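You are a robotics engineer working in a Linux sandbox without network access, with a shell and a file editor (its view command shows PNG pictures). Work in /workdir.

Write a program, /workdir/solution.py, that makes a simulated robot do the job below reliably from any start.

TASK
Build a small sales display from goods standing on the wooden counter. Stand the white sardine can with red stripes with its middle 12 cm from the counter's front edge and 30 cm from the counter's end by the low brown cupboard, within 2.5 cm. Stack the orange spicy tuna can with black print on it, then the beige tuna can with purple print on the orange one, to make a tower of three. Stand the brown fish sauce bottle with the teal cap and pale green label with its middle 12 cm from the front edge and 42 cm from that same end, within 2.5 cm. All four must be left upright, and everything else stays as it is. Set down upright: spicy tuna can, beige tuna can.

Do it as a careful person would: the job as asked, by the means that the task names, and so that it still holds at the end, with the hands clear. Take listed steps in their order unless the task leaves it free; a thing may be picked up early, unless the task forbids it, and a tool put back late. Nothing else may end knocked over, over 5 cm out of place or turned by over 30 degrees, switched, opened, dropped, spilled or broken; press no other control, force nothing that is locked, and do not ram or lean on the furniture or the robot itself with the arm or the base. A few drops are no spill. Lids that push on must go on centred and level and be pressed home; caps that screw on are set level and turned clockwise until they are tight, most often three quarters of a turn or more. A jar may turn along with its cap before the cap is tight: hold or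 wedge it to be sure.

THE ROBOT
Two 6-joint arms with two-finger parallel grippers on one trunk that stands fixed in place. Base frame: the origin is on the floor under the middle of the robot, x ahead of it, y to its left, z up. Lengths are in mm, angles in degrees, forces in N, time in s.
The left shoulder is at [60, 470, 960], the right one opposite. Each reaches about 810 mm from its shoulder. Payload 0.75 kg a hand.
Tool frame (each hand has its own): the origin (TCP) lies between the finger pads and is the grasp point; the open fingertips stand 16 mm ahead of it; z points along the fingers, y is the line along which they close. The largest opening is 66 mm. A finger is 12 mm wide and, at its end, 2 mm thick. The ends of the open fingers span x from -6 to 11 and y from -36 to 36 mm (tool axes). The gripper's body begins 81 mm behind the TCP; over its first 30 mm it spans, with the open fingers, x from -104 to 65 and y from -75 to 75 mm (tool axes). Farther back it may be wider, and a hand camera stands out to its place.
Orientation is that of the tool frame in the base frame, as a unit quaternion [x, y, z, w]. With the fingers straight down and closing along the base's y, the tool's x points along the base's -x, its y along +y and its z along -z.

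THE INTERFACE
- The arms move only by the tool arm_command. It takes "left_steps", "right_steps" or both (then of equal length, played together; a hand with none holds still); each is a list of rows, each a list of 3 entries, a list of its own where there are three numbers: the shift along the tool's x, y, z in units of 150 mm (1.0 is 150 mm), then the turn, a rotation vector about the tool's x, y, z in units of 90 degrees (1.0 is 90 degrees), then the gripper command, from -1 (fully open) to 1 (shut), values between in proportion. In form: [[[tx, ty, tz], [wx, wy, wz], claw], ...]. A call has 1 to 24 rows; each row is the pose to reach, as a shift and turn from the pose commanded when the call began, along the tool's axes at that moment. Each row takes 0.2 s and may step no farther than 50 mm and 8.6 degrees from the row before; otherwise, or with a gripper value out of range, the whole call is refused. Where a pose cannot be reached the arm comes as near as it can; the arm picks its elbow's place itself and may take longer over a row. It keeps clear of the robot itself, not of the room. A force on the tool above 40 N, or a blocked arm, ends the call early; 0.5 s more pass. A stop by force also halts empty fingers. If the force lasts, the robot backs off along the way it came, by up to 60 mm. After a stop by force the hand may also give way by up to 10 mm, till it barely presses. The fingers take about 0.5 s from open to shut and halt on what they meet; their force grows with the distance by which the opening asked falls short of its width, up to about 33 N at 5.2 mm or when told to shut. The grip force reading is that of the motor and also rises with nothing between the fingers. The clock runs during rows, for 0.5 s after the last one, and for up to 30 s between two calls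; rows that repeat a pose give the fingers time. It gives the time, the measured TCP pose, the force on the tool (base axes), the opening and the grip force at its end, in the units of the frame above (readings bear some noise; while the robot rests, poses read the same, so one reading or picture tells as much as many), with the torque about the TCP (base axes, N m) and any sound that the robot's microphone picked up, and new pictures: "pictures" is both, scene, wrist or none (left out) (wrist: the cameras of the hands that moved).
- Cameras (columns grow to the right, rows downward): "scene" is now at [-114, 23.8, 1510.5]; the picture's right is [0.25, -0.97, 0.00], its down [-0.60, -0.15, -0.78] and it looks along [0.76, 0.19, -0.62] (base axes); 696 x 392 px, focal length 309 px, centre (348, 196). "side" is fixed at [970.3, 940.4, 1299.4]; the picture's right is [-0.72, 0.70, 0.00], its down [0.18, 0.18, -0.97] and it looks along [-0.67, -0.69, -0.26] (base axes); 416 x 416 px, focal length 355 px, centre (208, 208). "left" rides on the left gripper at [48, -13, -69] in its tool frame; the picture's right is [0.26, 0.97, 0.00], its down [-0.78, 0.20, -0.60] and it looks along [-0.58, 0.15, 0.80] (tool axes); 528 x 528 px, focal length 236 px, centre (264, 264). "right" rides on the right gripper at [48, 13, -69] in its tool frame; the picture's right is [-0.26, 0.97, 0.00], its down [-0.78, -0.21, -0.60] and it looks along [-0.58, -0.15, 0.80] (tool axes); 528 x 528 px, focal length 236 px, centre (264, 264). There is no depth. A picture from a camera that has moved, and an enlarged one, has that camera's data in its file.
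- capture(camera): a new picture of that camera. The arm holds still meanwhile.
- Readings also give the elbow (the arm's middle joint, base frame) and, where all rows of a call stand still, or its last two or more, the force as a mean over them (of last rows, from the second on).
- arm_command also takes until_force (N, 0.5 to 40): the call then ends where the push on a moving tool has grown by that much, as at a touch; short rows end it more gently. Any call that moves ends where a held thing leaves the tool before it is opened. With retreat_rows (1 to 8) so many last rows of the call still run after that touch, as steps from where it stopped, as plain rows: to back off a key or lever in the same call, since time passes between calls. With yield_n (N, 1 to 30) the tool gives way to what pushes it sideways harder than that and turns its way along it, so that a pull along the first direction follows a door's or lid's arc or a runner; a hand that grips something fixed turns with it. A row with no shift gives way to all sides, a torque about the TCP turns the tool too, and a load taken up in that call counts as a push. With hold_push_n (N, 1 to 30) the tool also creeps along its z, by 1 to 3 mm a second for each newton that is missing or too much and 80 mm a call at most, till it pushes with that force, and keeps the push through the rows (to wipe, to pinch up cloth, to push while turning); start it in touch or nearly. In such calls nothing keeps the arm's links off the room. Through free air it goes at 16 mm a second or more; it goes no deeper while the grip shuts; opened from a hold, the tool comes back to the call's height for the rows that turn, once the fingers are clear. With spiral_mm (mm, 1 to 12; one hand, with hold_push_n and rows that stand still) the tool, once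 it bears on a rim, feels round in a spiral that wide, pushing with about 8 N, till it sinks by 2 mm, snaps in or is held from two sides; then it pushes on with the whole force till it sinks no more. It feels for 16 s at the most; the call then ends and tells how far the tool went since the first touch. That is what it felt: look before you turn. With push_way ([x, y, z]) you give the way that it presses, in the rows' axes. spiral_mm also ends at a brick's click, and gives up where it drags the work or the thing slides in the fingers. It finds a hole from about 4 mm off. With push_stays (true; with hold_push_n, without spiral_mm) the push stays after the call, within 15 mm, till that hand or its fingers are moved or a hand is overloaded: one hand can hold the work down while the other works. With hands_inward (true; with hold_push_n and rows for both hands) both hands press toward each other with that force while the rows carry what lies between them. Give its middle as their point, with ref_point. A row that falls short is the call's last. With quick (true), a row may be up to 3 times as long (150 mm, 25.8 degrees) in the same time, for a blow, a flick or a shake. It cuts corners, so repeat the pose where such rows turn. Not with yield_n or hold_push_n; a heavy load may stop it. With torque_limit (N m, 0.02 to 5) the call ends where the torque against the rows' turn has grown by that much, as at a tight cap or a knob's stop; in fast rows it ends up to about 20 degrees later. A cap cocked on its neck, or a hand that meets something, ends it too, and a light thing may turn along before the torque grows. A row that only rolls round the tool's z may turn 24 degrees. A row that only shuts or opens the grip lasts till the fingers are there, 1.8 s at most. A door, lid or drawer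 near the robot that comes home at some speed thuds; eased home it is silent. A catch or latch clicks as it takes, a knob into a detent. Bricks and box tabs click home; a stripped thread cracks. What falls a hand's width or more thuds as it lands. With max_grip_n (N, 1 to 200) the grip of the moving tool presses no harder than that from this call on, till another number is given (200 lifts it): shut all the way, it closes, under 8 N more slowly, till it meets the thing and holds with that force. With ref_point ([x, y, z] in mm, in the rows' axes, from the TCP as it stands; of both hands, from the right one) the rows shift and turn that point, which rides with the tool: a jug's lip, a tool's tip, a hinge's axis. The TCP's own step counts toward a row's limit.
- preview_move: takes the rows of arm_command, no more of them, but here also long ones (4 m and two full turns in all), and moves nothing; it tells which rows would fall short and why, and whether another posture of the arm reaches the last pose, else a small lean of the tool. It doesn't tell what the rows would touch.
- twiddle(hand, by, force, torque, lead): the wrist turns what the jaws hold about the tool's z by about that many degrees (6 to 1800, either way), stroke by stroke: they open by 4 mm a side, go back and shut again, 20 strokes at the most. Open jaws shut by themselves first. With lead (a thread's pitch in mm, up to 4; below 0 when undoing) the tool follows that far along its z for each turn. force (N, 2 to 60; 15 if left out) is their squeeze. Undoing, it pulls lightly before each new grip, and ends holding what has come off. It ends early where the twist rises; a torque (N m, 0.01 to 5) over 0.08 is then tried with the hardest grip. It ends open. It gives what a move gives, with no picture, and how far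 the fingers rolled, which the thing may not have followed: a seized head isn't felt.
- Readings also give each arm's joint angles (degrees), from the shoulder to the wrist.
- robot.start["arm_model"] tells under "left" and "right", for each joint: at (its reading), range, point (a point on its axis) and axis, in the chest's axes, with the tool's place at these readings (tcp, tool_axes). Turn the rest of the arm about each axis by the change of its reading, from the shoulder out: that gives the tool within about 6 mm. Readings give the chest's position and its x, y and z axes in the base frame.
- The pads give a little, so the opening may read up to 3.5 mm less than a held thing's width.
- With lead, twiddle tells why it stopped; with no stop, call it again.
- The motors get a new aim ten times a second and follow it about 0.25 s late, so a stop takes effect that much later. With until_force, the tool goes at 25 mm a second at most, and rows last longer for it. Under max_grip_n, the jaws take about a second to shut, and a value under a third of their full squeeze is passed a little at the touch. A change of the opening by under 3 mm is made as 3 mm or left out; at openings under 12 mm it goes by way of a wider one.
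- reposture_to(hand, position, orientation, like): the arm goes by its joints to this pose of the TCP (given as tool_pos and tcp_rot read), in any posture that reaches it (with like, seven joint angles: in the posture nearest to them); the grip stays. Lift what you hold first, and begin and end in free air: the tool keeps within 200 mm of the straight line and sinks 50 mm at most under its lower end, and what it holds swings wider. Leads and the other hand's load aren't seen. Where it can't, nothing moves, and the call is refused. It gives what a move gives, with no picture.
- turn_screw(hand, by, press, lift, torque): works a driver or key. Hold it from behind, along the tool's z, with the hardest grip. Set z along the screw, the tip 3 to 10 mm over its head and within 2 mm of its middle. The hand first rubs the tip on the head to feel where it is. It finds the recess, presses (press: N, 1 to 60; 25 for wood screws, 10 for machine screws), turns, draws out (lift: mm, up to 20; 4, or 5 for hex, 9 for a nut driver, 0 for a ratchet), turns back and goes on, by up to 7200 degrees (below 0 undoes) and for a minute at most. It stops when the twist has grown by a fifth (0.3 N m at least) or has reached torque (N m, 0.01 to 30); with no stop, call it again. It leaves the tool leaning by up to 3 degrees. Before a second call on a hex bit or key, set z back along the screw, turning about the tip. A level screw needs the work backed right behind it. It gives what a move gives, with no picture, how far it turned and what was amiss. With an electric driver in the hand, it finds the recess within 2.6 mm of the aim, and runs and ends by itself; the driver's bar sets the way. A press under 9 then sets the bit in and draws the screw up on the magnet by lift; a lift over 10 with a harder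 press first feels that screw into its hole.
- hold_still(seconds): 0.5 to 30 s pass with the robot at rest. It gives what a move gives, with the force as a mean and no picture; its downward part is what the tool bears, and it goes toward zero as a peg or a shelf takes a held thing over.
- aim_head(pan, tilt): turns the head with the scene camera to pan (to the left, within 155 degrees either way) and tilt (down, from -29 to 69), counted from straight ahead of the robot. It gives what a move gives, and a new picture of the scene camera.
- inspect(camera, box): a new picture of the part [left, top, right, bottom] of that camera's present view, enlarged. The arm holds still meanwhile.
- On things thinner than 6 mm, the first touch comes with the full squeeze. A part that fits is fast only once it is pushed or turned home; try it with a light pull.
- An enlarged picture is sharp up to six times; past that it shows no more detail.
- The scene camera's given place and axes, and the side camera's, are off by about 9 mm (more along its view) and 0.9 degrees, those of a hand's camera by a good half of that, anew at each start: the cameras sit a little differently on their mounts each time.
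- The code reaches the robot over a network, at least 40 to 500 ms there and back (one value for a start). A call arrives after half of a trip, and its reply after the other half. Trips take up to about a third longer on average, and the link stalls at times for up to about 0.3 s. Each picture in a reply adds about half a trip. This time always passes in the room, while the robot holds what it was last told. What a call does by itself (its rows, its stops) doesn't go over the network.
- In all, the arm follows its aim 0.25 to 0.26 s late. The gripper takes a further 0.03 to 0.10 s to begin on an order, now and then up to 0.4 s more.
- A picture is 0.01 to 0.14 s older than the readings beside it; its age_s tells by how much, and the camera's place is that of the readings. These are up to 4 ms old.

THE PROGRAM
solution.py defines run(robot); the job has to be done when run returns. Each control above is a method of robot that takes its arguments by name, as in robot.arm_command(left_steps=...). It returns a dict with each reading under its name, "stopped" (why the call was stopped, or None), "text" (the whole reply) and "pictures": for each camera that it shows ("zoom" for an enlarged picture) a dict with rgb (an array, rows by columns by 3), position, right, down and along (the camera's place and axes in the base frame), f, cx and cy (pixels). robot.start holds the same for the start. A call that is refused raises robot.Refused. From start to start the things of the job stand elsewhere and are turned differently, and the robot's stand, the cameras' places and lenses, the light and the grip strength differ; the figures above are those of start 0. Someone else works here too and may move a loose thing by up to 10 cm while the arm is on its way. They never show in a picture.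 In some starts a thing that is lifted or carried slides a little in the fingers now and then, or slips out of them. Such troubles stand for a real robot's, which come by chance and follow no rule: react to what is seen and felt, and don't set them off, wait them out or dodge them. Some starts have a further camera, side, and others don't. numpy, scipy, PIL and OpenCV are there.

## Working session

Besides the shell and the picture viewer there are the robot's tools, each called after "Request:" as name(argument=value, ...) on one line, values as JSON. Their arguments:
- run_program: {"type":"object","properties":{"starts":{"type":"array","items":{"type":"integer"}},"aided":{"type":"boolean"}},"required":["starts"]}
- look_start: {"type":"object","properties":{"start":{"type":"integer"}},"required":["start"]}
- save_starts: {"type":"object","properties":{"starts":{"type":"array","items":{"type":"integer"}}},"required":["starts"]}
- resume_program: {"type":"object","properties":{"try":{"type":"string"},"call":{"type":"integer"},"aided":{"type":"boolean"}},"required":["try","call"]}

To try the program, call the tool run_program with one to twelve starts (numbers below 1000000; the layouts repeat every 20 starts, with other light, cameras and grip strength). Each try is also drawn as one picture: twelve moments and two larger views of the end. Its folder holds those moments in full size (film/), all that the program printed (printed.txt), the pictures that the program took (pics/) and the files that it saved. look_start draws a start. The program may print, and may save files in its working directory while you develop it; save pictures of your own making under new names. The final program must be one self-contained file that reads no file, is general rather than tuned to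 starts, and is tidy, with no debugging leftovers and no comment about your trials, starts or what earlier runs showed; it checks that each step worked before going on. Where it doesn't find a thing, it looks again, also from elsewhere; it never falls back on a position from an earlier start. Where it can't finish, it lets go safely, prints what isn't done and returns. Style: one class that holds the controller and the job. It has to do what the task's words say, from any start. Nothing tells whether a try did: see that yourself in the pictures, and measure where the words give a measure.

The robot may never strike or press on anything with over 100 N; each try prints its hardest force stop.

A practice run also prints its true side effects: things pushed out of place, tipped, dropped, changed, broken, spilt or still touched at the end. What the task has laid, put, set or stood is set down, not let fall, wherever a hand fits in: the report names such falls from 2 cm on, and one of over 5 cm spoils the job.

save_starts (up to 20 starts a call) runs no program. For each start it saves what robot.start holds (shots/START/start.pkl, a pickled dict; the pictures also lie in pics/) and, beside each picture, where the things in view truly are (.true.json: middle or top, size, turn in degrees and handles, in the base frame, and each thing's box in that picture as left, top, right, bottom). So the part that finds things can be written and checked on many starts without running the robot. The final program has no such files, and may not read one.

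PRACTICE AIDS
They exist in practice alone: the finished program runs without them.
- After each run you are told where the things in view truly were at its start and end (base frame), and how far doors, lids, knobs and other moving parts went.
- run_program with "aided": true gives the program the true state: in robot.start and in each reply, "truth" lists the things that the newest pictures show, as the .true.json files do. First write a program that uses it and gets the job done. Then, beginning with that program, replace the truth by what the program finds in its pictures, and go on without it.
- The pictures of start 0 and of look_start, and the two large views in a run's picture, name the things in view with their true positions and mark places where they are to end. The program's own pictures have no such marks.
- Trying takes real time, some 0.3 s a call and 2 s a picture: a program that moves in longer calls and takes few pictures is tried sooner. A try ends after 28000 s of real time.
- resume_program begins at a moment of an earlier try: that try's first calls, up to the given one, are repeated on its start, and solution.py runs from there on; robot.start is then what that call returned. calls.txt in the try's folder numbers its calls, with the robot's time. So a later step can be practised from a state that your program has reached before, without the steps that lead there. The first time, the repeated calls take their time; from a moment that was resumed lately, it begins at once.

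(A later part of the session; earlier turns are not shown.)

```bash
cd /workdir; cat dev/p_plan.py dev/x_dev.py; cat dev/logw* 
```

```text
    # ------------------------------------------------------------------ room for the arm

    def arm_balls(self, side, tcps, axes):
        """Centres of the balls that make up the hand and the forearm, for each of the poses."""
        wrist, forearm = self.arm_frame(side, self.split_pose(side, tcps, axes)[0])
        return np.concatenate([tcps[..., None, :] + HAND_BALLS[:, :3] @ np.swapaxes(axes, -1, -2),
                               wrist[..., None, :] - FOREARM_BALLS[:, :1] * forearm[..., None, :, 0]], axis=-2)

    def slack(self, side, tcps, axes):
        """How far poses are from the arm's reach, its wrist's stops and a flip of the wrist, on the scale of a gap in mm."""
        wrist = tcps - HAND * axes[:, :, 2] - SHOULDER[side]
        span = np.linalg.norm(wrist, axis=1)
        wrist_axes = self.split_pose(side, tcps, axes)[1]
        ahead, aside, above = wrist_axes[:, :, 2].T
        roll = np.hypot(wrist_axes[:, 0, 1], np.minimum(wrist_axes[:, 0, 0], 0.0))
        flip = np.minimum(np.hypot(aside, np.minimum(above, 0.0)), roll)
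        return np.min([2.0 * (599.0 - span), span - 150.0, np.linalg.norm(wrist[:, :2], axis=1) - 70.0,
                       100.0 * (ahead + 0.55), 130.0 * flip - 7.0], axis=0)

    def gap_to_goods(self, centres, radii, skip):
        gaps = np.full(centres.shape[:-1], math.inf)
        for name, (foot, axis) in self.goods.items():
            if name not in skip:
                along = (centres - foot) @ axis
                radial = np.linalg.norm(centres - foot - along[..., None] * axis, axis=-1)
                for radius, top in ((RADIUS, min(HEIGHT[name], 120.0)), (TOP_RADIUS[name] + 2, HEIGHT[name])):
                    beyond = np.maximum(np.maximum(along - top, -along), 0.0)
                    gaps = np.minimum(gaps, np.hypot(np.maximum(radial - radius, 0.0), beyond) - radii)
        return gaps.min(-1)

    @staticmethod
    def gap_to_arm(centres, radii, arm):
        distances = cdist(centres.reshape(-1, 3), arm.reshape(-1, 3)) - np.resize(BALL_RADII, arm.size // 3)
        return (distances.min(1).reshape(centres.shape[:-1]) - radii).min(-1) - 10.0

    def room(self, side, tcps, axes, skip=(), load=None, other_arm=None):
        """The least gap (mm) round the arm at each pose in its readings; load is (name, foot, axis) in the tool frame."""
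        centres, radii = self.arm_balls(side, tcps, axes), BALL_RADII
        shift = self.offset(side, tcps)[:, None]
        heights = (centres - shift)[..., 2] - COUNTER_Z
        before = CLUTTER_DEPTH - (centres - shift - self.corner) @ self.inward
        before[:, :len(FINGER_BALLS)] += 50.0
        gaps = [self.slack(side, tcps, axes), (heights - radii).min(1) + 8.0,
                (np.maximum(before, heights - CLUTTER_HEIGHT) - radii).min(1)]
        if load:
            name, foot, axis = load
            carried = foot + np.arange(20.0, HEIGHT[name], 25.0)[:, None] * axis
            carried = tcps[:, None] + carried @ np.swapaxes(axes, 1, 2)
            centres, radii = np.hstack([centres, carried]), np.r_[radii, np.full(carried.shape[1], 29.0)]
            depth, length = ((tcps - shift[:, 0] - self.corner) @ way for way in (self.inward, self.lengthwise))
            gaps += [depth - RADIUS, length - RADIUS, CLUTTER_DEPTH - RADIUS - depth,
                     self.gap_to_goods(tcps[:, None] - shift - LOWEST_HANG * UP, 15.0, skip)]
        if other_arm is not None:
            gaps.append(self.gap_to_arm(centres, radii, other_arm))
        return np.min(gaps + [self.gap_to_goods(centres - shift, radii, skip)], axis=0)

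    def route(self, side, start, end, skip=(), load=None):
        """(cost, poses after start) of a roomy way to the end pose, or None. A load stays low and over the counter."""
        other_arm = self.arm_balls(OTHER[side], *self.pose(OTHER[side]))
        room = lambda poses: self.room(side, *poses, skip, load, other_arm)
        least = min(7.0, room(map(np.array, zip(start, end))).min() - 2.0)
        low, high = sorted((start, end), key=lambda pose: pose[0][2])
        ring = [radius * self.level(heading) for radius in (95.0, 150.0) for heading in range(0, 360, 45)]
        vias = [pose[0] + away for pose in (low, high) for away in [0.0] + ring]
        raised = lambda point, height: np.r_[point[:2], height]

        def length(way):
            points = np.array([tcp for tcp, _ in way])
            risks = np.maximum(0.0, (points[1:, 2] + points[:-1, 2]) / 2 - low[0][2]) / 25.0 if load else 0.0
            return np.sum(np.linalg.norm(np.diff(points, axis=0), axis=1) * (1.0 + risks))

        ways = [[low, high]]
        for via, keeps in itertools.product(vias, (low, high)):
            axes = self.swung(side, keeps, via)
            for height in low[0][2] + np.array([0.0, 35.0, 70.0, 110.0, 160.0, 220.0, 290.0]):
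                top = max(height, high[0][2])
                ways.append([low, (raised(low[0], height), low[1]), (raised(via, height), axes), (raised(via, top), axes),
                             (raised(high[0], top), high[1]), high])
        best, penalties = None, {}
        for way in sorted(ways, key=length):
            cost = length(way)
            if best and cost > min(best[0], length(best[1]) + 250.0):
                break
            for first, second in zip(way, way[1:]):
                key = np.r_[first[0], first[1][:, 2], second[0], second[1][:, 2]].round(2).tobytes()
                if key not in penalties:
                    gaps = room(self.between(side, first, second, 14.0))
                    penalties[key] = np.sum(np.maximum(0.0, 32.0 - gaps) ** 2) / 5.0 if gaps.min() > least else math.inf
                cost += penalties[key]
                if cost > (best[0] if best else 1e9):
                    break
            else:
                best = (cost, way)
        if best is None:
            return None
        way = best[1] if low is start else best[1][::-1]
        apart = lambda a, b: np.linalg.norm(a[0] - b[0]) > 8.0 or not np.allclose(a[1], b[1], atol=0.01)
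        return best[0], [b for a, b in zip(way, way[1:]) if apart(a, b) and apart(b, end)] + [end]

    # ------------------------------------------------------------------ choosing arms and grasps

    @staticmethod
    def standoff(tcp, axes, back):
        """The TCP's place that far before a grasp."""
        return tcp - back * axes[..., 2] + 0.4 * max(0.0, back - 80.0) * UP

    def grasps(self, side, name, pose, grip):
        """The TCP, and the costs and axes of the ways in which the hand gets round a good at this pose and away again.

        grip is the hand's pitch and roll, as they are while the good is upright.
        """
        foot, axis = pose
        tcp = foot + GRIP_HEIGHT[name] * axis + self.offset(side, foot)
        swings = np.arange(-105.0, 106.0, 15.0) if axis[2] > 0.7 else np.zeros(1)
        headings = swings + (self.bearing(side, tcp) if axis[2] > 0.7 else self.heading_of(axis))
        turns = Rotation.from_rotvec(np.outer(headings, UP), degrees=True).as_matrix()
        axes = self.turn_between(UP, axis) @ turns @ self.hand_axes(0.0, *grip)
        tcps = [self.standoff(tcp, axes, back) for back in (-4.0, 30.0, 60.0, 95.0)]
        tcps.append(np.tile(tcp + 40.0 * UP, (len(axes), 1)))
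        gaps = self.room(side, np.vstack(tcps), np.vstack([axes] * len(tcps)), (name,)).reshape(len(tcps), -1).min(0)
        costs = np.abs(swings) / 9 + np.maximum(0.0, 26.0 - gaps) ** 2 / 6
        return tcp, costs[gaps > 8.0], axes[gaps > 8.0]

    def is_free(self, name, pose):
        """Whether a good can rest at this pose without touching other things."""
        centres = pose[0] + np.arange(45.0 * pose[1][2], HEIGHT[name], 20.0)[:, None] * pose[1]
        depth = np.max((centres - self.corner) @ self.inward)
        return self.gap_to_goods(centres, RADIUS, (name,)) > 12.0 and depth < CLUTTER_DEPTH - RADIUS

    def grasp_pairs(self, name, goal):
        """(cost, side, tool pose to take a good, tool pose to leave it at the goal pose), cheapest first."""
        if not self.is_free(name, goal):
            return []
        liked, grips = STANDING_GRIPS[name] if goal[1][2] > 0.7 else LYING_GRIPS
        pairs = []
        for side, grip in itertools.product(SHOULDER, grips):
            tcp, take_costs, takes = self.grasps(side, name, self.goods[name], grip)
            put_tcp, put_costs, puts = self.grasps(side, name, goal, grip) if len(takes) else (tcp, [], [])
            for take_cost, take in zip(take_costs, takes):
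                carried = self.swung(side, (tcp, take), put_tcp)
                take_cost += abs(grip[0] - liked) / 4
                take_cost += 8.0 * sum(failed.name == name and failed.take[:, 2] @ take[:, 2] > 0.97 for failed in self.failures)
                for put_cost, put in zip(put_costs, puts):
                    twist = math.acos(min(1.0, max(-1.0, (np.sum(carried * put) - 1) / 2)))
                    pairs.append((take_cost + put_cost + 2.5 * twist, side, (tcp, take), (put_tcp, put)))
        return sorted(pairs, key=lambda pair: pair[0])

    @staticmethod
    def clearance(goal):
        """How high over its goal pose a good arrives."""
        return HOVER if goal[0][2] > COUNTER_Z + 60.0 else CARRY

    @staticmethod
    def lift_height(name, axis):
        """How far the TCP rises from a grasp, so that the good clears the counter once it is upright."""
        return CARRY + (GRIP_HEIGHT[name] - RADIUS) * (1.0 - axis[2])

    def plan_transfer(self, name, goal):
        """The best plan that brings a good to the goal pose, or None.

        A plan names the arm, the tool axes to take the good and to put it down with and,
        for stacking, the pose from which the other hand watches.
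        """
        axis, stacking, best = self.goods[name][1], self.clearance(goal) == HOVER, None
        for cost, side, (tcp, take), (put_tcp, put) in self.grasp_pairs(name, goal)[:12]:
            if best and cost > best.cost:
                break
            start, end = (tcp + self.lift_height(name, axis) * UP, take), (put_tcp + self.clearance(goal) * UP, put)
            carry = self.route(side, start, end, (name,), (name, -GRIP_HEIGHT[name] * take.T @ axis, take.T @ axis))
            if carry is None:
                continue
            lookout = None
            if stacking:
                way = [(self.standoff(tcp, take, 150.0), take), (tcp, take), start, *carry[1], (put_tcp, put)]
                busy = np.vstack([self.arm_balls(side, *self.between(side, a, b, 60.0)) for a, b in zip(way, way[1:])])
                lookout = self.plan_lookout(OTHER[side], goal[0], busy)
            cost += carry[0] / 150.0
            if (lookout or not stacking) and (best is None or cost < best.cost):
                best = SimpleNamespace(cost=cost, name=name, goal=goal, side=side, take=take, put=put, lookout=lookout)
        return best

    def spare_poses(self, name, near):
        """Upright poses on the counter, nearest first, that keep a good from the others, the tower's place and its own."""
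        spots = self.counter_point(*np.array(list(itertools.product((75.0, 130.0, 185.0), np.arange(70.0, 850.0, 55.0)))).T)
        taken = [foot + share * HEIGHT[other] * axis for other, (foot, axis) in self.goods.items() if other != name
                 for share in (0.0, 1.0)] + [self.counter_point(*SPOT[other]) for other in SPOT if other in (SARDINE, name)]
        spots = spots[cdist(spots[:, :2], np.array(taken)[:, :2]).min(1) > 100.0]
        return [(spot, UP) for spot in sorted(spots, key=lambda spot: np.linalg.norm(spot - near))]

    def plan_aside(self, name):
        """A plan that stands a good on a spare spot nearby, or None."""
        plans = (self.plan_transfer(name, pose) for pose in self.spare_poses(name, self.goods[name][0])[:10])
        return min(itertools.islice(filter(None, plans), 4), key=lambda plan: plan.cost, default=None)

    def plan_detour(self, name, goal):
        """A plan that first moves this good or one in its way to a spare spot, with the cost of both moves; or None."""
        def after(other, stop, planner):
            pose, self.goods[other] = self.goods[other], stop
            result = planner(name, goal)
            self.goods[other] = pose
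            return result

        options, plans = [], []
        for other, (foot, axis) in list(self.goods.items()):
            if self.standing_on(other) or (other != BOTTLE and self.in_place(other)):
                continue
            stops = self.spare_poses(other, foot)[:40 if other == name else 16]
            if axis[2] < 0.7:
                ways = [self.level(heading) for heading in range(0, 360, 45)]
                stops += [(spot + RADIUS * UP - 44.0 * way, way) for spot, _ in stops[:16] for way in ways]
            for stop in stops:
                second = after(other, stop, self.grasp_pairs)
                first = second and self.grasp_pairs(other, stop)
                if first:
                    options.append((first[0][0] + second[0][0] + np.linalg.norm(stop[0] - foot) / 100, other, stop))
        for _, other, stop in sorted(options, key=lambda option: option[0])[:24]:
            second = len(plans) < 5 and after(other, stop, self.plan_transfer)
            first = second and self.plan_transfer(other, stop)
            if first:
                first.cost += second.cost + DETOUR_COST
                plans.append(first)
        return min(plans, key=lambda plan: plan.cost, default=None)

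    def plan_lookout(self, side, target, busy):
        """A pose from which this hand's camera sees the target point well, clear of the busy arm's balls; or None."""
        shift = self.offset(side, target)
        swings, elevations, distances = np.array(list(itertools.product(range(-75, 76, 15), (15, 25, 35), (200, 240, 290)))).T
        headings = self.bearing(side, target + shift) + swings
        axes = np.array([self.hand_axes(heading, elevation + 18.0) for heading, elevation in zip(headings, elevations)])
        sights = distances[:, None] * np.array([self.hand_axes(*way)[:, 2] for way in zip(headings, elevations)])
        tcps = target + shift - sights - axes @ CAMERA
        gaps = self.room(side, tcps, axes, other_arm=busy)
        rays = np.stack([target + share * drop * UP - (1 - share) * sights
                         for share in np.linspace(0.1, 0.6, 6) for drop in (-50.0, 30.0)], axis=1)
        costs = np.abs(swings) / 8 + elevations / 5 + distances / 15 + np.maximum(0.0, 45.0 - gaps) / 2
        costs[(gaps < 20.0) | (self.gap_to_goods(rays, 25.0, ()) < 0.0)] = math.inf
        best = np.argmin(costs)
        return (tcps[best], axes[best]) if np.isfinite(costs[best]) else None

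    def say(self, *a, **k):
        np.set_printoptions(precision=1, suppress=True, linewidth=200)
        print(f"{self.now['t']:.0f} #{sum(1 for e in self.robot.log if e[0] != 'note') - 1}", *a)
        if a[0] == 'state': k['state'] = _pk.dumps({x: v for x, v in self.__dict__.items() if x in ('goods', 'sightings', 'corner', 'inward', 'lengthwise', 'mount', 'failures')})
        if 'view' in k:
            v = k.pop('view'); k['cam'] = {x: v[x] for x in ('position', 'right', 'down', 'along', 'f', 'cx', 'cy')}; k['usable'] = v['usable'] > 0
        if k:
            self.robot.note(tag=a[0], text=' '.join(map(str, a)), lift=0.0, **k)


def run(robot):
    import traceback
    r = _Log(robot)
    try:
        DisplayBuilder(r).run()
    except Exception:
        print(traceback.format_exc())
    finally:
        r.save()


import pickle as _pk
class _Log:
    def __init__(s,robot):
        s._r=robot; s.start=robot.start; s.Refused=robot.Refused; s.log=[('start',{},robot.start)]; s.truth={}; s._u(robot.start)
    def _u(s,o):
        for t in o.get('truth') or []: s.truth[t['name']]=t
    def __getattr__(s,n):
        f=getattr(s._r,n)
        def g(**k):
            o=f(**k); s.log.append((n,k,o)); s._u(o); return o
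        return g
    def note(s,**k): s.log.append(('note',k,{}))
    def save(s): _pk.dump(s.log,open('log.pkl','wb'))
_out=open('out.txt','a',buffering=1)
import builtins as _b
def print(*a,**k): _b.print(*a,**k,file=_out)
```

```bash
cd /workdir; cat dev/p_job.py
```

```text
    # ------------------------------------------------------------------ taking

    def go(self, side, end):
        """Moves the empty hand to a pose by a way that has room; tells whether it got there."""
        way = self.route(side, self.pose(side), end)
        stopped = "no way" if way is None else self.travel(side, *way[1])
        self.say("go", side, way and round(way[0]), stopped)
        return not stopped

    def park(self, side):
        if not self.parked[side] and (self.corner is None or not self.go(side, self.park_pose(side))):
            tcp, axes = self.pose(side)
            self.travel(side, (np.r_[tcp[:2], max(tcp[2], 1170.0 if self.goods else 1070.0)], axes), self.park_pose(side))
        self.parked[side] = True

    def holds(self, side):
        return 44.0 < self.now[side + "_finger_gap"] < 60.0

    def withdraw(self, side, distance=95.0):
        """Opens the hand gently and draws it back along its fingers."""
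        if self.claw[side] > -1.0:
            self.set_claw(side, -0.6, -0.8, -1.0, -1.0)
        tcp, axes = self.pose(side)
        if distance > 40.0:
            self.nudge(side, tcp - 32.0 * axes[:, 2], step=8.0)
        if distance > 0.0:
            self.travel(side, (tcp - distance * axes[:, 2], axes))

    def steer_to(self, plan):
        """Brings the open hand round a good by its camera, in stages.

        Returns the good's foot and axis in the arm's readings and the turn by which the hand's true axes
        differ from the read ones; or draws back and returns None.
        """
        side, name, axes = plan.side, plan.name, plan.take
        (place, true_axis), height = self.goods[name], GRIP_HEIGHT[name]
        foot, axis = place + self.offset(side, place), true_axis
        has_room = lambda back: self.room(side, self.standoff(foot + height * axis, axes, back)[None], axes[None], (name,)) > 15.0
        stages = [next(filter(has_room, (150.0, 125.0)), 100.0), 75.0, 36.0, 0.0]
        leans = []
        for _ in range(9):
            back = stages[0]
            target = self.standoff(foot + height * axis, axes, back)
            if not leans:
                stopped = not self.go(side, (target, axes))
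            elif np.linalg.norm(target - self.pose(side)[0]) > 20.0:
                stopped = self.travel(side, (target, axes), step=20.0 if back > 60.0 else 10.0)
            else:
                stopped = None
            self.last_seen = None
            if stopped or (back < 60.0 and self.settle(side, target, 2.0, 4.0)):
                break
            view = self.hand_view(side)
            reach, lean = (48.0, 7.0) if not leans else (18.0 if back > 60.0 else 10.0, 3.0)
            score, seen, axis = self.fit_near(view, name, foot, axis, reach, lean)
            tcp, turn = self.pose(side)
            miss = turn.T @ (seen + height * axis - tcp)
            self.say("look", side, name, back, round(score, 2), "miss", miss, "lean", np.degrees(axis - true_axis), "jump", seen - foot, fit=(name, seen, axis), view=view)
            middle = seen + 44.0 * axis - self.offset(side, place)
            if score < 0.43 or self.gap_to_goods(middle[None], 0.0, (name,)) < 10.0:
                break
            self.last_seen = (side, name, seen + height * (axis - true_axis))
            if np.linalg.norm(seen - foot) > 42.0:
                break
            foot = seen
            leans.append(turn.T @ (axis - true_axis))
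            if back > 60.0:
                along = plan.take.T @ true_axis + np.mean(leans, axis=0)
                axes = plan.take @ Rotation.from_euler("z", np.clip(math.atan(along[1] / along[0]), -0.17, 0.17)).as_matrix()
            if back > 60.0 or (back > 0.0 and abs(miss[1]) < 5.0):
                stages.pop(0)
            elif back == 0.0 and abs(miss[1]) < 3.0 and np.linalg.norm(miss) < 7.0:
                self.note_sighting(side, place, self.last_seen[2])
                self.last_seen = None
                return foot, axis, self.turn_between(turn.T @ true_axis + np.mean(leans, axis=0), turn.T @ true_axis)
        if leans:
            tcp, turn = self.pose(side)
            self.withdraw(side, 95.0 - (foot + height * axis - tcp) @ turn[:, 2])
        return None

    def take(self, plan):
        """Grips a good, notes how it sits in the hand and lifts it; tells whether it was gripped."""
        side, name = plan.side, plan.name
        found = self.steer_to(plan)
        if found is None:
            return False
        tcp, axes = self.pose(side)
        foot, axis, tilt = axes.T @ (found[0] - tcp), axes.T @ found[1], found[2]
        self.set_claw(side, -0.75, -0.6, -0.45, 0.0, 1.0, 1.0, 1.0)
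        if not self.holds(side):
            self.withdraw(side)
            return False
        view = self.hand_view(side)
        tcp, axes = self.pose(side)
        foot[1] -= foot[1] + GRIP_HEIGHT[name] * axis[1]
        score, foot, axis = self.refine(view, name, tcp + axes @ foot, axes @ axis, 2.5, 1.0)
        self.say("grip", self.now[side + "_finger_gap"], self.now[side + "_finger_force"], round(score, 2), axes.T @ (foot - tcp), np.degrees(axes.T @ axis), fit=(name, foot, axis), view=view)
        grid = self.facing(view, foot, axis, np.arange(2.0, min(HEIGHT[name], 92.0) - 1.0, 2.0))
        load = (name, axes.T @ (foot - tcp), axes.T @ axis)
        self.held = SimpleNamespace(side=side, load=load, gripped=load, tilt=tilt,
                                    grid=(grid - tcp) @ axes, print=self.print_at(view, grid))
        lifted = tcp + self.lift_height(name, self.goods.pop(name)[1]) * UP
        self.travel(side, (lifted, axes), step=10.0)
        return True

    # ------------------------------------------------------------------ carrying and setting down

    def check_load(self):
        """Looks how the held good sits in the hand now; tells whether it is still there."""
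        held = self.held
        if not self.holds(held.side):
            return False
        view = self.hand_view(held.side)
        tcp, axes = self.pose(held.side)
        score, foot, axis = self.find_slip(view, tcp, axes, held.gripped, held.grid, held.print)
        self.say("load", round(score, 2), "grip", round(-foot @ axis, 1), "swing", np.degrees(axis - held.gripped[2]), self.now[held.side + "_finger_gap"], fit=(held.load[0], tcp + axes @ foot, axes @ axis), view=view)
        if score > 0.5:
            held.load = (held.load[0], foot, axis)
        return True

    def held_foot(self):
        """The held good's foot in the arm's readings, and the same as the head would see it."""
        tcp, axes = self.pose(self.held.side)
        foot = tcp + axes @ self.held.tilt @ self.held.load[1]
        return foot, foot - self.offset(self.held.side, foot)

    def below_load(self):
        """The pose in which the held good would rest on the counter right under it."""
        axis = self.resting_axis(self.pose(self.held.side)[1] @ self.held.load[2])
        return np.r_[self.held_foot()[1][:2], COUNTER_Z + RADIUS * (1.0 - axis[2])], axis

    def pose_over(self, goal, height, axes):
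        """The tool pose, with about these axes, that holds the good that high over its goal pose."""
        (_, foot, axis), tilt = self.held.load, self.held.tilt
        axes = self.turn_between(axes @ tilt @ axis, goal[1]) @ axes
        return goal[0] + self.offset(self.held.side, goal[0]) + height * UP - axes @ tilt @ foot, axes

    def carry(self, goal, put, slide_allowed):
        """Brings the held good over its goal pose, looking at it after each leg; tells whether it got there."""
        side, legs, planned_foot = self.held.side, None, None
        for _ in range(10):
            if not self.check_load():
                return False
            if legs == []:
                return True
            name, foot, axis = self.held.load
            if -foot @ axis > GRIP_HEIGHT[name] + slide_allowed:
                return False
            lift = []
            if legs is None or np.linalg.norm(foot - planned_foot) > 6.0:
                tcp, axes = self.pose(side)
                start = (tcp + max(0.0, COUNTER_Z + CARRY - self.held_foot()[1][2]) * UP, axes)
                way = self.route(side, start, self.pose_over(goal, self.clearance(goal), put), load=self.held.load)
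                self.say("carry", way and (round(way[0]), np.array([p[0] for p in way[1]]).round().tolist()))
                if way is None:
                    return False
                lift, legs, planned_foot = [start], way[1], foot
            stopped = self.travel(side, *lift, legs.pop(0), step=22.0)
            if stopped:
                self.say("stopped", stopped)
                return False
        return False

    def lower_to_counter(self, goal):
        """Sets the held good down at its goal pose on the counter, feeling for it; tells whether it rests there."""
        side = self.held.side
        end = self.pose_over(goal, 14.0, self.pose(side)[1])
        if self.travel(side, end, step=8.0) or self.settle(side, end[0], 2.5, 9.0):
            return False
        stalls = 0
        for _ in range(10):
            before = self.pose(side)[0]
            stopped = self.nudge(side, np.r_[end[0][:2], before[2] - 7.0], step=3.5)
            self.say("lower", self.held_foot()[1] - goal[0], self.now[side + "_contact_force"], stopped)
            if stopped or not self.holds(side) or self.now[side + "_contact_force"][2] > 18.0:
                break
            stalls = stalls + 1 if before[2] - self.pose(side)[0][2] < 2.0 else 0
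            if stalls > (0 if self.held_foot()[1][2] < goal[0][2] + 6.0 else 1):
                break
        return self.holds(side)

    def watch(self, side, name, foot, reach):
        """A standing good's (foot, axis) as this hand's camera sees it, or None."""
        view = self.hand_view(side)
        score, foot, axis = self.fit_near(view, name, foot, UP, reach, 7.0)
        self.say("watch", name, round(score, 2), foot, np.degrees(axis[:2]), fit=(name, foot, axis), view=view)
        return (foot, axis) if score > 0.43 else None

    def lower_onto_can(self, goal, lower):
        """Centres the held can over the lower one by the other hand's pictures and sets it on it; tells whether it did."""
        side, name = self.held.side, self.held.load[0]
        watcher, lower_name = OTHER[side], BELOW[name]
        whole = self.hand_view(watcher)
        top = lower[0] + HEIGHT[lower_name] * lower[1]
        region = top + np.array(list(itertools.product((-45, 45), (-45, 45), (-95, 120))))
        upper = (top + (self.held_foot()[1] - goal[0])[2] * lower[1], lower[1])
        searches, pressed_at = [(40.0, 10.0)], None
        for _ in range(12):
            view = self.prepare(self.enlarge(whole, region, 2.6))
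            for reach, lean in searches:
                score, *seen = self.fit_near(view, name, *upper, reach, lean)
                if score > 0.5:
                    break
            upper, searches = seen, [(12.0, 4.0), (36.0, 10.0)]
            under = self.prepare(view, [self.hull(name, *upper)])
            lower_score, *lower = self.fit_near(under, lower_name, *lower, 6.0, 2.0)
            level = self.turn_between(lower[1], UP)
            miss = level @ (lower[0] + HEIGHT[lower_name] * lower[1] - upper[0])
            lean = level @ upper[1]
            off, gap = np.linalg.norm(miss[:2]), -miss[2] - RADIUS * np.linalg.norm(lean[:2])
            self.say("stack", round(score, 2), round(lower_score, 2), "miss", miss, "lean", np.degrees(lean[:2]), "gap", round(gap, 1), self.now[side + "_contact_force"], fit=(name, *upper), fit2=(lower_name, *lower), view=view)
            if min(score, lower_score) < 0.38 or not self.holds(side):
                return False
            tcp, axes = self.pose(side)
            stalled = pressed_at is not None and pressed_at - tcp[2] < 1.5
            centred = off < 6.0 and np.linalg.norm(lean[:2]) < 0.12
            if centred and gap < (9.0 if stalled else 0.5):
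                return True
            foot, pressed_at = self.held_foot()[0], None
            if gap < 5.0 and not centred:
                stopped = self.nudge(side, tcp + (12.0 - gap) * UP)
            elif gap > 24.0 or (gap > 5.0 and np.linalg.norm(lean[:2]) > 0.075):
                axes = self.turn_between(lean, UP) @ axes
                target = foot + np.r_[miss[:2], 16.0 - gap] - axes @ self.held.tilt @ self.held.load[1]
                stopped = self.travel(side, (target, axes), step=8.0)
                upper[1] = lower[1]
            elif gap > 5.0 and off > 3.5:
                target = tcp + np.r_[miss[:2], max(10.0 - gap, -8.0)]
                stopped = self.nudge(side, target) or self.settle(side, target, 2.0, 5.0)
            else:
                stopped, pressed_at = self.nudge(side, tcp + np.r_[miss[:2], min(-gap - 2.5, -5.0)], step=3.0), tcp[2]
            if stopped:
                self.say("stopped", stopped)
                return False
            upper[0] = upper[0] + level.T @ (self.held_foot()[0] - foot)
        return False

    def put_down(self):
        """Sets the held good down on the counter where it is, or else on the nearest spare spot."""
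        side, (name, _, axis) = self.held.side, self.held.load
        here = self.below_load()
        if self.held_foot()[1][2] > here[0][2] + CARRY + 15.0 or not self.is_free(name, here):
            for goal in [(np.r_[here[0][:2], COUNTER_Z], UP), *self.spare_poses(name, here[0])[:8]]:
                tcp, _, options = self.grasps(side, name, goal, (-math.degrees(math.asin(axis[2])), 0.0))
                carried = self.swung(side, self.pose(side), tcp)
                put = max(options, key=lambda axes: np.sum(axes * carried), default=None)
                if put is not None and self.is_free(name, goal) and self.carry(goal, put, math.inf):
                    break
        if self.holds(side):
            self.lower_to_counter(self.below_load())

    def let_go(self, height=0.0):
        """Frees the hand from its good, which rests that high over the counter or has slipped out."""
        side, name = self.held.side, self.held.load[0]
        foot, axis = self.below_load()
        self.goods[name] = (foot + height * UP, axis)
        if self.holds(side):
            self.last_seen = (side, name, self.held_foot()[0])
            self.withdraw(side)
        else:
            tcp, axes = self.pose(side)
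            self.travel(side, (tcp + 45.0 * UP - 20.0 * axes[:, 2], axes), step=12.0)
            self.withdraw(side, 40.0)
        self.held = None

    def transfer(self, plan):
        """Takes a good and brings it to the plan's goal; tells whether all of that went as meant."""
        side, name, goal = plan.side, plan.name, plan.goal
        self.say("transfer", name, side, round(plan.cost, 1), "pitch", round(math.degrees(math.asin(-plan.take[:, 2] @ self.goods[name][1]))), "swing", round(self.heading_of(plan.take[:, 2]) - self.bearing(side, self.goods[name][0])), round(self.heading_of(plan.put[:, 2]) - self.bearing(side, goal[0])), "to", (goal[0] - self.corner) @ np.array([self.inward, self.lengthwise, UP]).T, goal[1])
        if plan.lookout:
            watcher, place = OTHER[side], self.goods[BELOW[name]][0]
            lower = self.go(watcher, plan.lookout) and self.watch(watcher, BELOW[name], place + self.offset(watcher, place), 48.0)
            if not lower:
                return False
            if not self.sightings[watcher]:
                self.note_sighting(watcher, place, lower[0])
        if not self.take(plan):
            return False
        done = self.carry(goal, plan.put, slide_allowed=14.0)
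        done = done and (self.lower_onto_can(goal, lower) if plan.lookout else self.lower_to_counter(goal))
        self.say("done", done, self.now[side + "_finger_gap"])
        if not done:
            self.put_down()
        self.let_go(goal[0][2] - COUNTER_Z if done and plan.lookout else 0.0)
        return done

    # ------------------------------------------------------------------ the job

    def goal_of(self, name):
        if name in SPOT:
            return self.counter_point(*SPOT[name])
        return self.goods[BELOW[name]][0] + HEIGHT[BELOW[name]] * UP

    def standing_on(self, name):
        """The can that stands on this good, or None."""
        top = self.goods[name][0] + HEIGHT[name] * UP
        return next((other for other, (foot, _) in self.goods.items() if np.linalg.norm(foot - top) < 40.0), None)

    def in_place(self, name):
        if name not in self.goods or self.goods[name][1][2] < 0.7 or (name in BELOW and not self.in_place(BELOW[name])):
            return False
        return np.linalg.norm(self.goods[name][0] - self.goal_of(name)) < (18.0 if self.standing_on(name) else 14.0)

    def next_plan(self, name):
        """The next move that helps this good to its place, or None."""
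        top = name
        while self.standing_on(top):
            top = self.standing_on(top)
        if top != name:
            return self.plan_aside(top)
        if self.goods[name][1][2] > 0.7:
            goal = (self.goal_of(name), UP)
            direct = self.plan_transfer(name, goal)
        else:
            goal = self.spare_poses(name, self.counter_point(*SPOT[BOTTLE]))[0]
            direct = self.plan_aside(name)
        if direct and direct.cost < DETOUR_COST + 20.0:
            return direct
        detour = self.plan_detour(name, goal)
        self.say("direct", direct and round(direct.cost), "detour", detour and round(detour.cost))
        return min(filter(None, (direct, detour)), key=lambda plan: plan.cost, default=None)

    def build(self):
        for side in SHOULDER:
            self.park(side)
            self.calibrate_hand(side)
        self.find_counter()
        if len(self.goods) < len(HEIGHT):
            self.survey()
        for _ in range(16):
            self.say("state", *[f"{n[:5]} {(self.goods[n][0] - self.corner) @ np.array([self.inward, self.lengthwise, UP]).T}" for n in self.goods])
            name = next((name for name in HEIGHT if not self.in_place(name)), None)
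            if name is None:
                return
            if name not in self.goods:
                raise RuntimeError(f"the {name} is not to be seen")
            plan = self.next_plan(name)
            if plan is None:
                raise RuntimeError(f"no arm gets the {name} to its place")
            self.last_seen = None
            if not self.transfer(plan):
                self.failures.append(plan)
            for side in (plan.side, OTHER[plan.side]):
                self.park(side)
            self.survey()
            if self.last_seen and self.last_seen[1] in self.goods:
                side, name, reading = self.last_seen
                self.note_sighting(side, self.goods[name][0], reading)
        raise RuntimeError("too many attempts")


    def run(self):
        try:
            self.build()
        except Exception as trouble:
            self.say(__import__("traceback").format_exc())
            print("Stopped:", trouble)
                if self.held:
                    self.put_down()
                    self.let_go()
                for side in SHOULDER:
                    self.park(side)
        for name in HEIGHT:
            print(f"The {name} is in its place." if self.in_place(name) else f"Not done: the {name} is not in its place.")
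```

```bash
cd /workdir; cat dev/p_vision.py
```

```text
    # ------------------------------------------------------------------ outlines in pictures

    @staticmethod
    def project(view, points):
        d = np.asarray(points, float) - view["position"]
        depth = np.maximum(d @ view["along"], 1.0)
        return np.stack([view["cx"] - 0.5 + view["f"] * (d @ view["right"]) / depth,
                         view["cy"] - 0.5 + view["f"] * (d @ view["down"]) / depth], axis=-1)

    @staticmethod
    def sample(image, pixels):
        flat = pixels.reshape(-1, pixels.shape[-2], 2).astype(np.float32)
        values = cv2.remap(image, flat[..., 0], flat[..., 1], cv2.INTER_LINEAR)
        return values.reshape(pixels.shape[:-1] + image.shape[2:])

    def prepare(self, picture, hulls=()):
        """A picture with its colour gradients and a map per direction of how near an edge is; hulls are masked."""
        view = dict(picture)
        lab = cv2.cvtColor(picture["rgb"].astype(np.float32) / 255, cv2.COLOR_RGB2Lab)
        lab = cv2.GaussianBlur(lab, (0, 0), 0.9)
        gx, gy = cv2.Sobel(lab, -1, 1, 0, scale=0.125), cv2.Sobel(lab, -1, 0, 1, scale=0.125)
        xx, yy, xy = (gx * gx).sum(2), (gy * gy).sum(2), (gx * gy).sum(2)
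        power = np.hypot(xx - yy, 2 * xy)
        angle = 0.5 * np.arctan2(2 * xy, xx - yy)
        floor = max(0.5, 6.0 * float(np.percentile(power, 35)))
        grid = np.mgrid[:power.shape[0], :power.shape[1]].astype(np.float32)
        ridge = power / (power + floor)
        for way in (1, -1):
            ridge *= power >= cv2.remap(power, grid[1] + way * np.cos(angle), grid[0] + way * np.sin(angle), cv2.INTER_LINEAR)
        usable = (~self.blot(picture, [*picture["fingers"], *hulls])).astype(np.float32)
        near = []
        for k in range(12):
            facing = ridge * usable * np.cos(angle - k * np.pi / 12) ** 16
            near.append(cv2.GaussianBlur(cv2.dilate(facing, np.ones((5, 5))), (0, 0), 1.5))
        near = np.array(near)
        grey = np.log(picture["rgb"].astype(np.float32).sum(2) + 30.0)
        grey = cv2.GaussianBlur(grey, (0, 0), 2.5) - cv2.GaussianBlur(grey, (0, 0), 10.0)
        view.update(grey=grey, tensor=np.dstack([xx, yy, xy]), floor=floor, usable=usable, near=near - 0.7 * near.mean(0))
        return view

    def outline(self, view, name, feet, axes):
        """Pixels, unit normals and visibility of points on a good's outline and rings, for many poses at once."""
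        marks = []
        for (h0, r0), (h1, r1) in SIDES[name]:
            for t, way in itertools.product(np.linspace(0, 1, 2 + int((h1 - h0) / 4)), (-1, 1)):
                marks.append((h0 + t * (h1 - h0), r0 + t * (r1 - r0), (r1 - r0) / (h1 - h0), way, 0))
        for height, radius in RINGS[name]:
            marks += [(height, radius, 0, way, 1) for way in np.linspace(-0.8, 0.8, 12)]
        marks += [(HEIGHT[name], TOP_RADIUS[name], 0, way, 2) for way in np.linspace(-1, 1, 26, endpoint=False)]
        height, radius, slope, way, kind = np.array(marks).T
        axes = np.broadcast_to(axes, feet.shape)[:, None]
        to_eye = view["position"] - feet[:, None]
        eye_height = (to_eye * axes).sum(-1)
        front = to_eye - eye_height[..., None] * axes
        distance = np.linalg.norm(front, axis=-1) + 1e-6
        front = front / distance[..., None]
        aside = np.cross(axes, front)
        rim = np.arccos(np.clip((radius + slope * (eye_height - height)) / distance, -1, 1))
        angle = way * np.where(kind == 2, np.pi, rim)
        cos, sin = np.cos(angle)[..., None], np.sin(angle)[..., None]
        outward = cos * front + sin * aside
        points = feet[:, None] + height[:, None] * axes + radius[:, None] * outward
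        tangents = np.where(kind[:, None] == 0, axes + slope[:, None] * outward, cos * aside - sin * front)
        pixels = self.project(view, points)
        normals = (self.project(view, points + 0.1 * tangents) - pixels)[..., ::-1] * [1, -1]
        normals /= np.linalg.norm(normals, axis=-1, keepdims=True) + 1e-9
        from_above = eye_height > height
        seen = (kind != 2) | np.where(from_above, np.abs(angle) > 0.8 * rim, np.abs(angle) < 0.9 * rim)
        seen &= (pixels > 2).all(-1) & (pixels < np.array(view["usable"].shape[::-1]) - 3).all(-1)
        return pixels, normals, seen

    def rough_scores(self, view, name, feet, axes):
        scores, axes = [], np.broadcast_to(axes, feet.shape)
        for i in range(0, len(feet), 2000):
            pixels, normals, seen = self.outline(view, name, feet[i:i + 2000], axes[i:i + 2000])
            u, v = np.moveaxis(np.rint(pixels * seen[..., None]).astype(int), -1, 0)
            way = np.rint(np.arctan2(normals[..., 1], normals[..., 0]) * 12 / np.pi).astype(int) % 12
            weight = seen * view["usable"][v, u]
            scores.append((view["near"][way, v, u] * weight).sum(1) / np.maximum(weight.sum(1), 0.6 * seen.shape[1]))
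        return np.concatenate(scores)

    def edge_offsets(self, view, pixels, normals, reach):
        """Offset along its normal to the likeliest edge near each pixel, and that edge's clarity (0 to 1)."""
        steps = np.arange(-2 * reach - 1, 2 * reach + 1.01, 0.5)
        line = pixels[:, None] + steps[:, None] * normals[:, None]
        xx, yy, xy = np.moveaxis(self.sample(view["tensor"], line), -1, 0)
        nx, ny = normals[:, :1], normals[:, 1:]
        power = np.maximum(xx * nx * nx + yy * ny * ny + 2 * xy * nx * ny, 0)
        clarity = power / (power + view["floor"]) * (power / (xx + yy + 1e-6)) ** 4
        clarity *= self.sample(view["usable"], line) > 0.99
        strength = np.sqrt(power)
        before, here, after = strength[:, :-2], strength[:, 1:-1], strength[:, 2:]
        offsets = steps[1:-1] + 0.25 * np.clip((before - after) / np.minimum(before - 2 * here + after, -1e-6), -1, 1)
        clarity = clarity[:, 1:-1] * (here >= before) * (here > after)
        best = np.argmax(clarity * np.exp(-0.5 * (offsets / reach) ** 2), axis=1)
        rows = np.arange(len(pixels))
        return offsets[rows, best], clarity[rows, best]

    def refine(self, view, name, foot, axis, shift, lean):
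        """Draws a pose onto the picture's edges; shift (mm, per axis) and lean (degrees) say how free it is.

        Returns the share of the outline that lies on edges, the foot and the axis.
        """
        side = np.linalg.svd(axis[None])[2][1:]
        half = 0.5 * HEIGHT[name]
        spread = np.r_[np.broadcast_to(shift, 3), lean, lean]

        def poses(changes):
            axes = axis + np.radians(changes[:, 3:]) @ side
            axes /= np.linalg.norm(axes, axis=1, keepdims=True)
            return foot + half * axis + changes[:, :3] - half * axes, axes

        change = np.zeros(5)
        for reach in (4.0, 3.0, 3.0, 2.0, 2.0, 1.5, 1.5, 1.0, 1.0):
            pixels, normals, seen = self.outline(view, name, *poses(change + np.vstack([np.zeros(5), 0.1 * np.eye(5)])))
            offsets, clarity = self.edge_offsets(view, pixels[0], normals[0], reach)
            slopes = ((pixels[1:] - pixels[0]) * normals[0]).sum(-1).T * 10
            step = np.zeros(5)
            for _ in range(4):
                weight = seen[0] * clarity / (1 + ((offsets - slopes @ step) / (0.6 * reach)) ** 2) ** 2 / (2 * reach) ** 2
                step = np.linalg.solve((slopes.T * weight) @ slopes + np.diag(spread ** -2),
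                                       (slopes.T * weight) @ offsets - change / spread ** 2)
            change += step
        counted = seen[0] * (self.sample(view["usable"], pixels[:1])[0] > 0.99)
        on_edge = clarity * np.exp(-0.5 * (offsets - slopes @ step) ** 2)
        feet, axes = poses(change[None])
        return (on_edge * counted).sum() / max(counted.sum(), 0.5 * len(counted)), feet[0], axes[0]

    @staticmethod
    def peaks(scores, places, count, apart):
        """Indices of the best scores whose places lie apart."""
        scores, chosen = scores.copy(), []
        while len(chosen) < count and np.isfinite(scores.max()):
            chosen.append(int(np.argmax(scores)))
            scores[np.linalg.norm(places - places[chosen[-1]], axis=1) < apart] = -np.inf
        return chosen

    def fit_near(self, view, name, foot, axis, reach, lean=6.0):
        """The best (score, foot, axis) of a good within about reach (mm) and lean (degrees) of the given pose."""
        middle = foot + 0.5 * HEIGHT[name] * axis
        sight = middle - view["position"]
        step = max(3.5 * np.linalg.norm(sight) / view["f"], reach / 14)
        frame = np.linalg.svd(sight[None])[2]
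        across = np.arange(-(reach // step), reach // step + 1) * step
        depths = np.linspace(-reach, reach, 2 * int(reach / (0.045 * np.linalg.norm(sight))) + 3)
        shifts = np.array(list(itertools.product(depths, across, across)))
        shifts = shifts[np.linalg.norm(shifts, axis=1) < 1.25 * reach]
        rolls = 0.85 * np.linspace(-lean, lean, 5) if lean >= 5 else [0.0]
        rolls = Rotation.from_rotvec(np.outer(rolls, frame[0]), degrees=True)
        axes = np.repeat(rolls.apply(axis), len(shifts), axis=0)
        shifts = np.tile(shifts, (len(rolls), 1))
        feet = middle + shifts @ frame - 0.5 * HEIGHT[name] * axes
        scores = self.rough_scores(view, name, feet, axes)
        best = lambda poses: max((self.refine(view, name, *pose, 15.0, lean) for pose in poses), key=lambda fit: fit[0])
        _, foot, axis = best((feet[i], axes[i]) for i in self.peaks(scores, shifts * [0.8, 1, 1], 20, 1.6 * step))
        return best((foot + step * way, axis) for way in np.vstack([np.zeros(3), frame * [[2.5], [1], [1]], -frame * [[2.5], [1], [1]]]))

    def print_at(self, view, points):
        """A label's print at points laid out as (heights, angles), and which of them show."""
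        pixels = self.project(view, points)
        return self.sample(view["grey"], pixels), self.sample(view["usable"], pixels) > 0.99

    @staticmethod
    def likeness(first, second):
        """Correlation of two prints where both show, apart from the light that falls on each angle."""
        shown = first[1] & second[1]
        count = np.maximum(shown.sum(-2, keepdims=True), 1)
        a, b = (shown * (values - (values * shown).sum(-2, keepdims=True) / count) for values in (first[0], second[0]))
        total = lambda values: values.sum((-2, -1))
        share = np.minimum(1.0, total(shown) / (0.45 * total(first[1]) + 1))
        return share * total(a * b) / np.sqrt(total(a * a) * total(b * b) + 1e-6)

    @staticmethod
    def facing(view, foot, axis, heights, radius=RADIUS):
        """Points on the side of a good that faces the camera, laid out as (heights, angles)."""
        front = view["position"] - foot
        front -= (front @ axis) * axis
        front /= np.linalg.norm(front)
        angles = np.linspace(-0.9, 0.9, 17)[:, None]
        return foot + heights[:, None, None] * axis + radius * (np.cos(angles) * front + np.sin(angles) * np.cross(axis, front))

    def find_slip(self, view, tcp, axes, gripped, grid, known):
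        """(score, foot, axis) of a held good in the tool frame, given its pose, label grid and print at the grip.

        A slip is a shift along and across the good, a lean towards a finger and a swing between the pads.
        """
        name, foot, axis = gripped
        ways = np.array([axis, np.cross([0.0, 1.0, 0.0], axis), [0.0, 1.0, 0.0]])

        def moves(slips):
            turns = Rotation.from_rotvec(slips[:, 2:] @ ways[1:], degrees=True).as_matrix()
            return turns, np.einsum("nij,nj->ni", turns, slips[:, :2] @ ways[:2])

        def scores(slips):
            turns, shifts = moves(slips)
            turns, shifts = axes @ turns, tcp + shifts @ axes.T
            prints = self.print_at(view, np.einsum("nij,haj->nhai", turns, grid) + shifts[:, None, None])
            outlines = self.rough_scores(view, name, turns @ foot + shifts, turns @ axis)
            return self.likeness(known, prints) + outlines - np.abs(slips) @ [0.001, 0.008, 0.004, 0.005]

        def best(*ranges):
            slips = np.array(list(itertools.product(*ranges)), float)
            return slips[np.argmax(np.concatenate([scores(part) for part in np.array_split(slips, 1 + len(slips) // 500)]))]

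        slip = best(range(-48, 9, 2), range(-12, 13, 3), [0], range(-32, 33, 4))
        if scores(slip[None])[0] < 0.8:
            hanging = best(range(-48, -23, 2), range(-9, 10, 3), range(-18, 19, 6), range(-16, 17, 4))
            slip = max(slip, hanging, key=lambda slip: scores(slip[None])[0])
        for scale in (1.0, 1.0, 0.5, 0.25):
            slip = best(*(slip[:, None] + scale * np.outer([0.7, 1.0, 1.3, 1.3], range(-2, 3))))
        turns, shifts = moves(slip[None])
        return scores(slip[None])[0], turns[0] @ foot + shifts[0], turns[0] @ axis

    def blot(self, picture, hulls):
        """The mask of the picture that convex bodies, each given by its corner points, cover."""
        mask = np.zeros(picture["rgb"].shape[:2], np.uint8)
        for points in hulls:
            if np.min((points - picture["position"]) @ picture["along"]) > 5.0:
                pixels = np.clip(self.project(picture, points), -8000, 8000)
                cv2.fillConvexPoly(mask, cv2.convexHull(np.rint(pixels).astype(np.int32)), 1)
        return mask > 0

    @staticmethod
    def hull(name, foot, axis, margin=1.5):
        angles = np.linspace(0, 2 * np.pi, 24, endpoint=False)
        ring = np.column_stack([np.cos(angles), np.sin(angles)]) @ np.linalg.svd(axis[None])[2][1:]
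        levels = ((0.0, RADIUS), (min(HEIGHT[name], 100.0), RADIUS), (HEIGHT[name], TOP_RADIUS[name]))
        return np.vstack([foot + height * axis + (radius + margin) * ring for height, radius in levels])

    @staticmethod
    def tint(rgb):
        """Redness, blueness and brightness of colours, as logarithms."""
        red, green, blue = np.moveaxis(np.log(np.asarray(rgb, float) + 8.0), -1, 0)
        return np.stack([red - green, blue - green, green], axis=-1)

    def tints_at(self, view, points):
        """The tints at those of the points that show."""
        pixels = self.project(view, points.reshape(1, -1, 3))
        return self.tint(self.sample(view["rgb"], pixels)[0][self.sample(view["usable"], pixels)[0] > 0.99])

    def has_colour(self, view, name, foot, axis):
        """Whether the plain part of a good at this pose has that good's colour, rather than that of another one not yet found."""
        heights = HEIGHT[name] - (np.linspace(3, 12, 5) if name == BOTTLE else np.linspace(8, 17, 5))
        label = self.tints_at(view, self.facing(view, foot, axis, heights, TOP_RADIUS[name]))
        angles = np.linspace(0, 2 * np.pi, 40)
        ring = np.column_stack([np.cos(angles), np.sin(angles), 0 * angles])
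        wood = self.tints_at(view, np.r_[foot[:2], COUNTER_Z] + np.array([45.0, 60.0, 75.0])[:, None, None] * ring)
        woods = self.woods[view["camera"]]
        if len(wood) > 8 and foot[2] < COUNTER_Z + 45.0 and axis[2] > 0.7:
            woods.append(np.median(wood, axis=0))
        if len(label) < 8 or not woods:
            return False
        tint = (np.median(label, axis=0) - np.median(woods, axis=0))[:2] - (axis[2] < 0.7) * LYING_TINT
        self.debug_tint = tint
        misses = {other: np.linalg.norm(tint - TINT[other]) for other in TINT if other == name or other not in self.goods}
        return misses[name] <= min(0.32, *misses.values())

    def right_way_round(self, view, name, foot, axis):
        """The pose of a lying can with its foot at the end where the label has its dark band or stripes."""
        if name == BOTTLE or axis[2] > 0.7:
            return foot, axis

        def brightness(end):
            pixels = self.project(view, self.facing(view, *end, np.arange(0.0, 26.0, 1.5)))
            rings = np.median(self.tint(self.sample(view["rgb"], pixels))[..., 2], axis=1)
            return rings.mean() + rings.min()

        return min((foot, axis), (foot + HEIGHT[name] * axis, -axis), key=brightness)
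```

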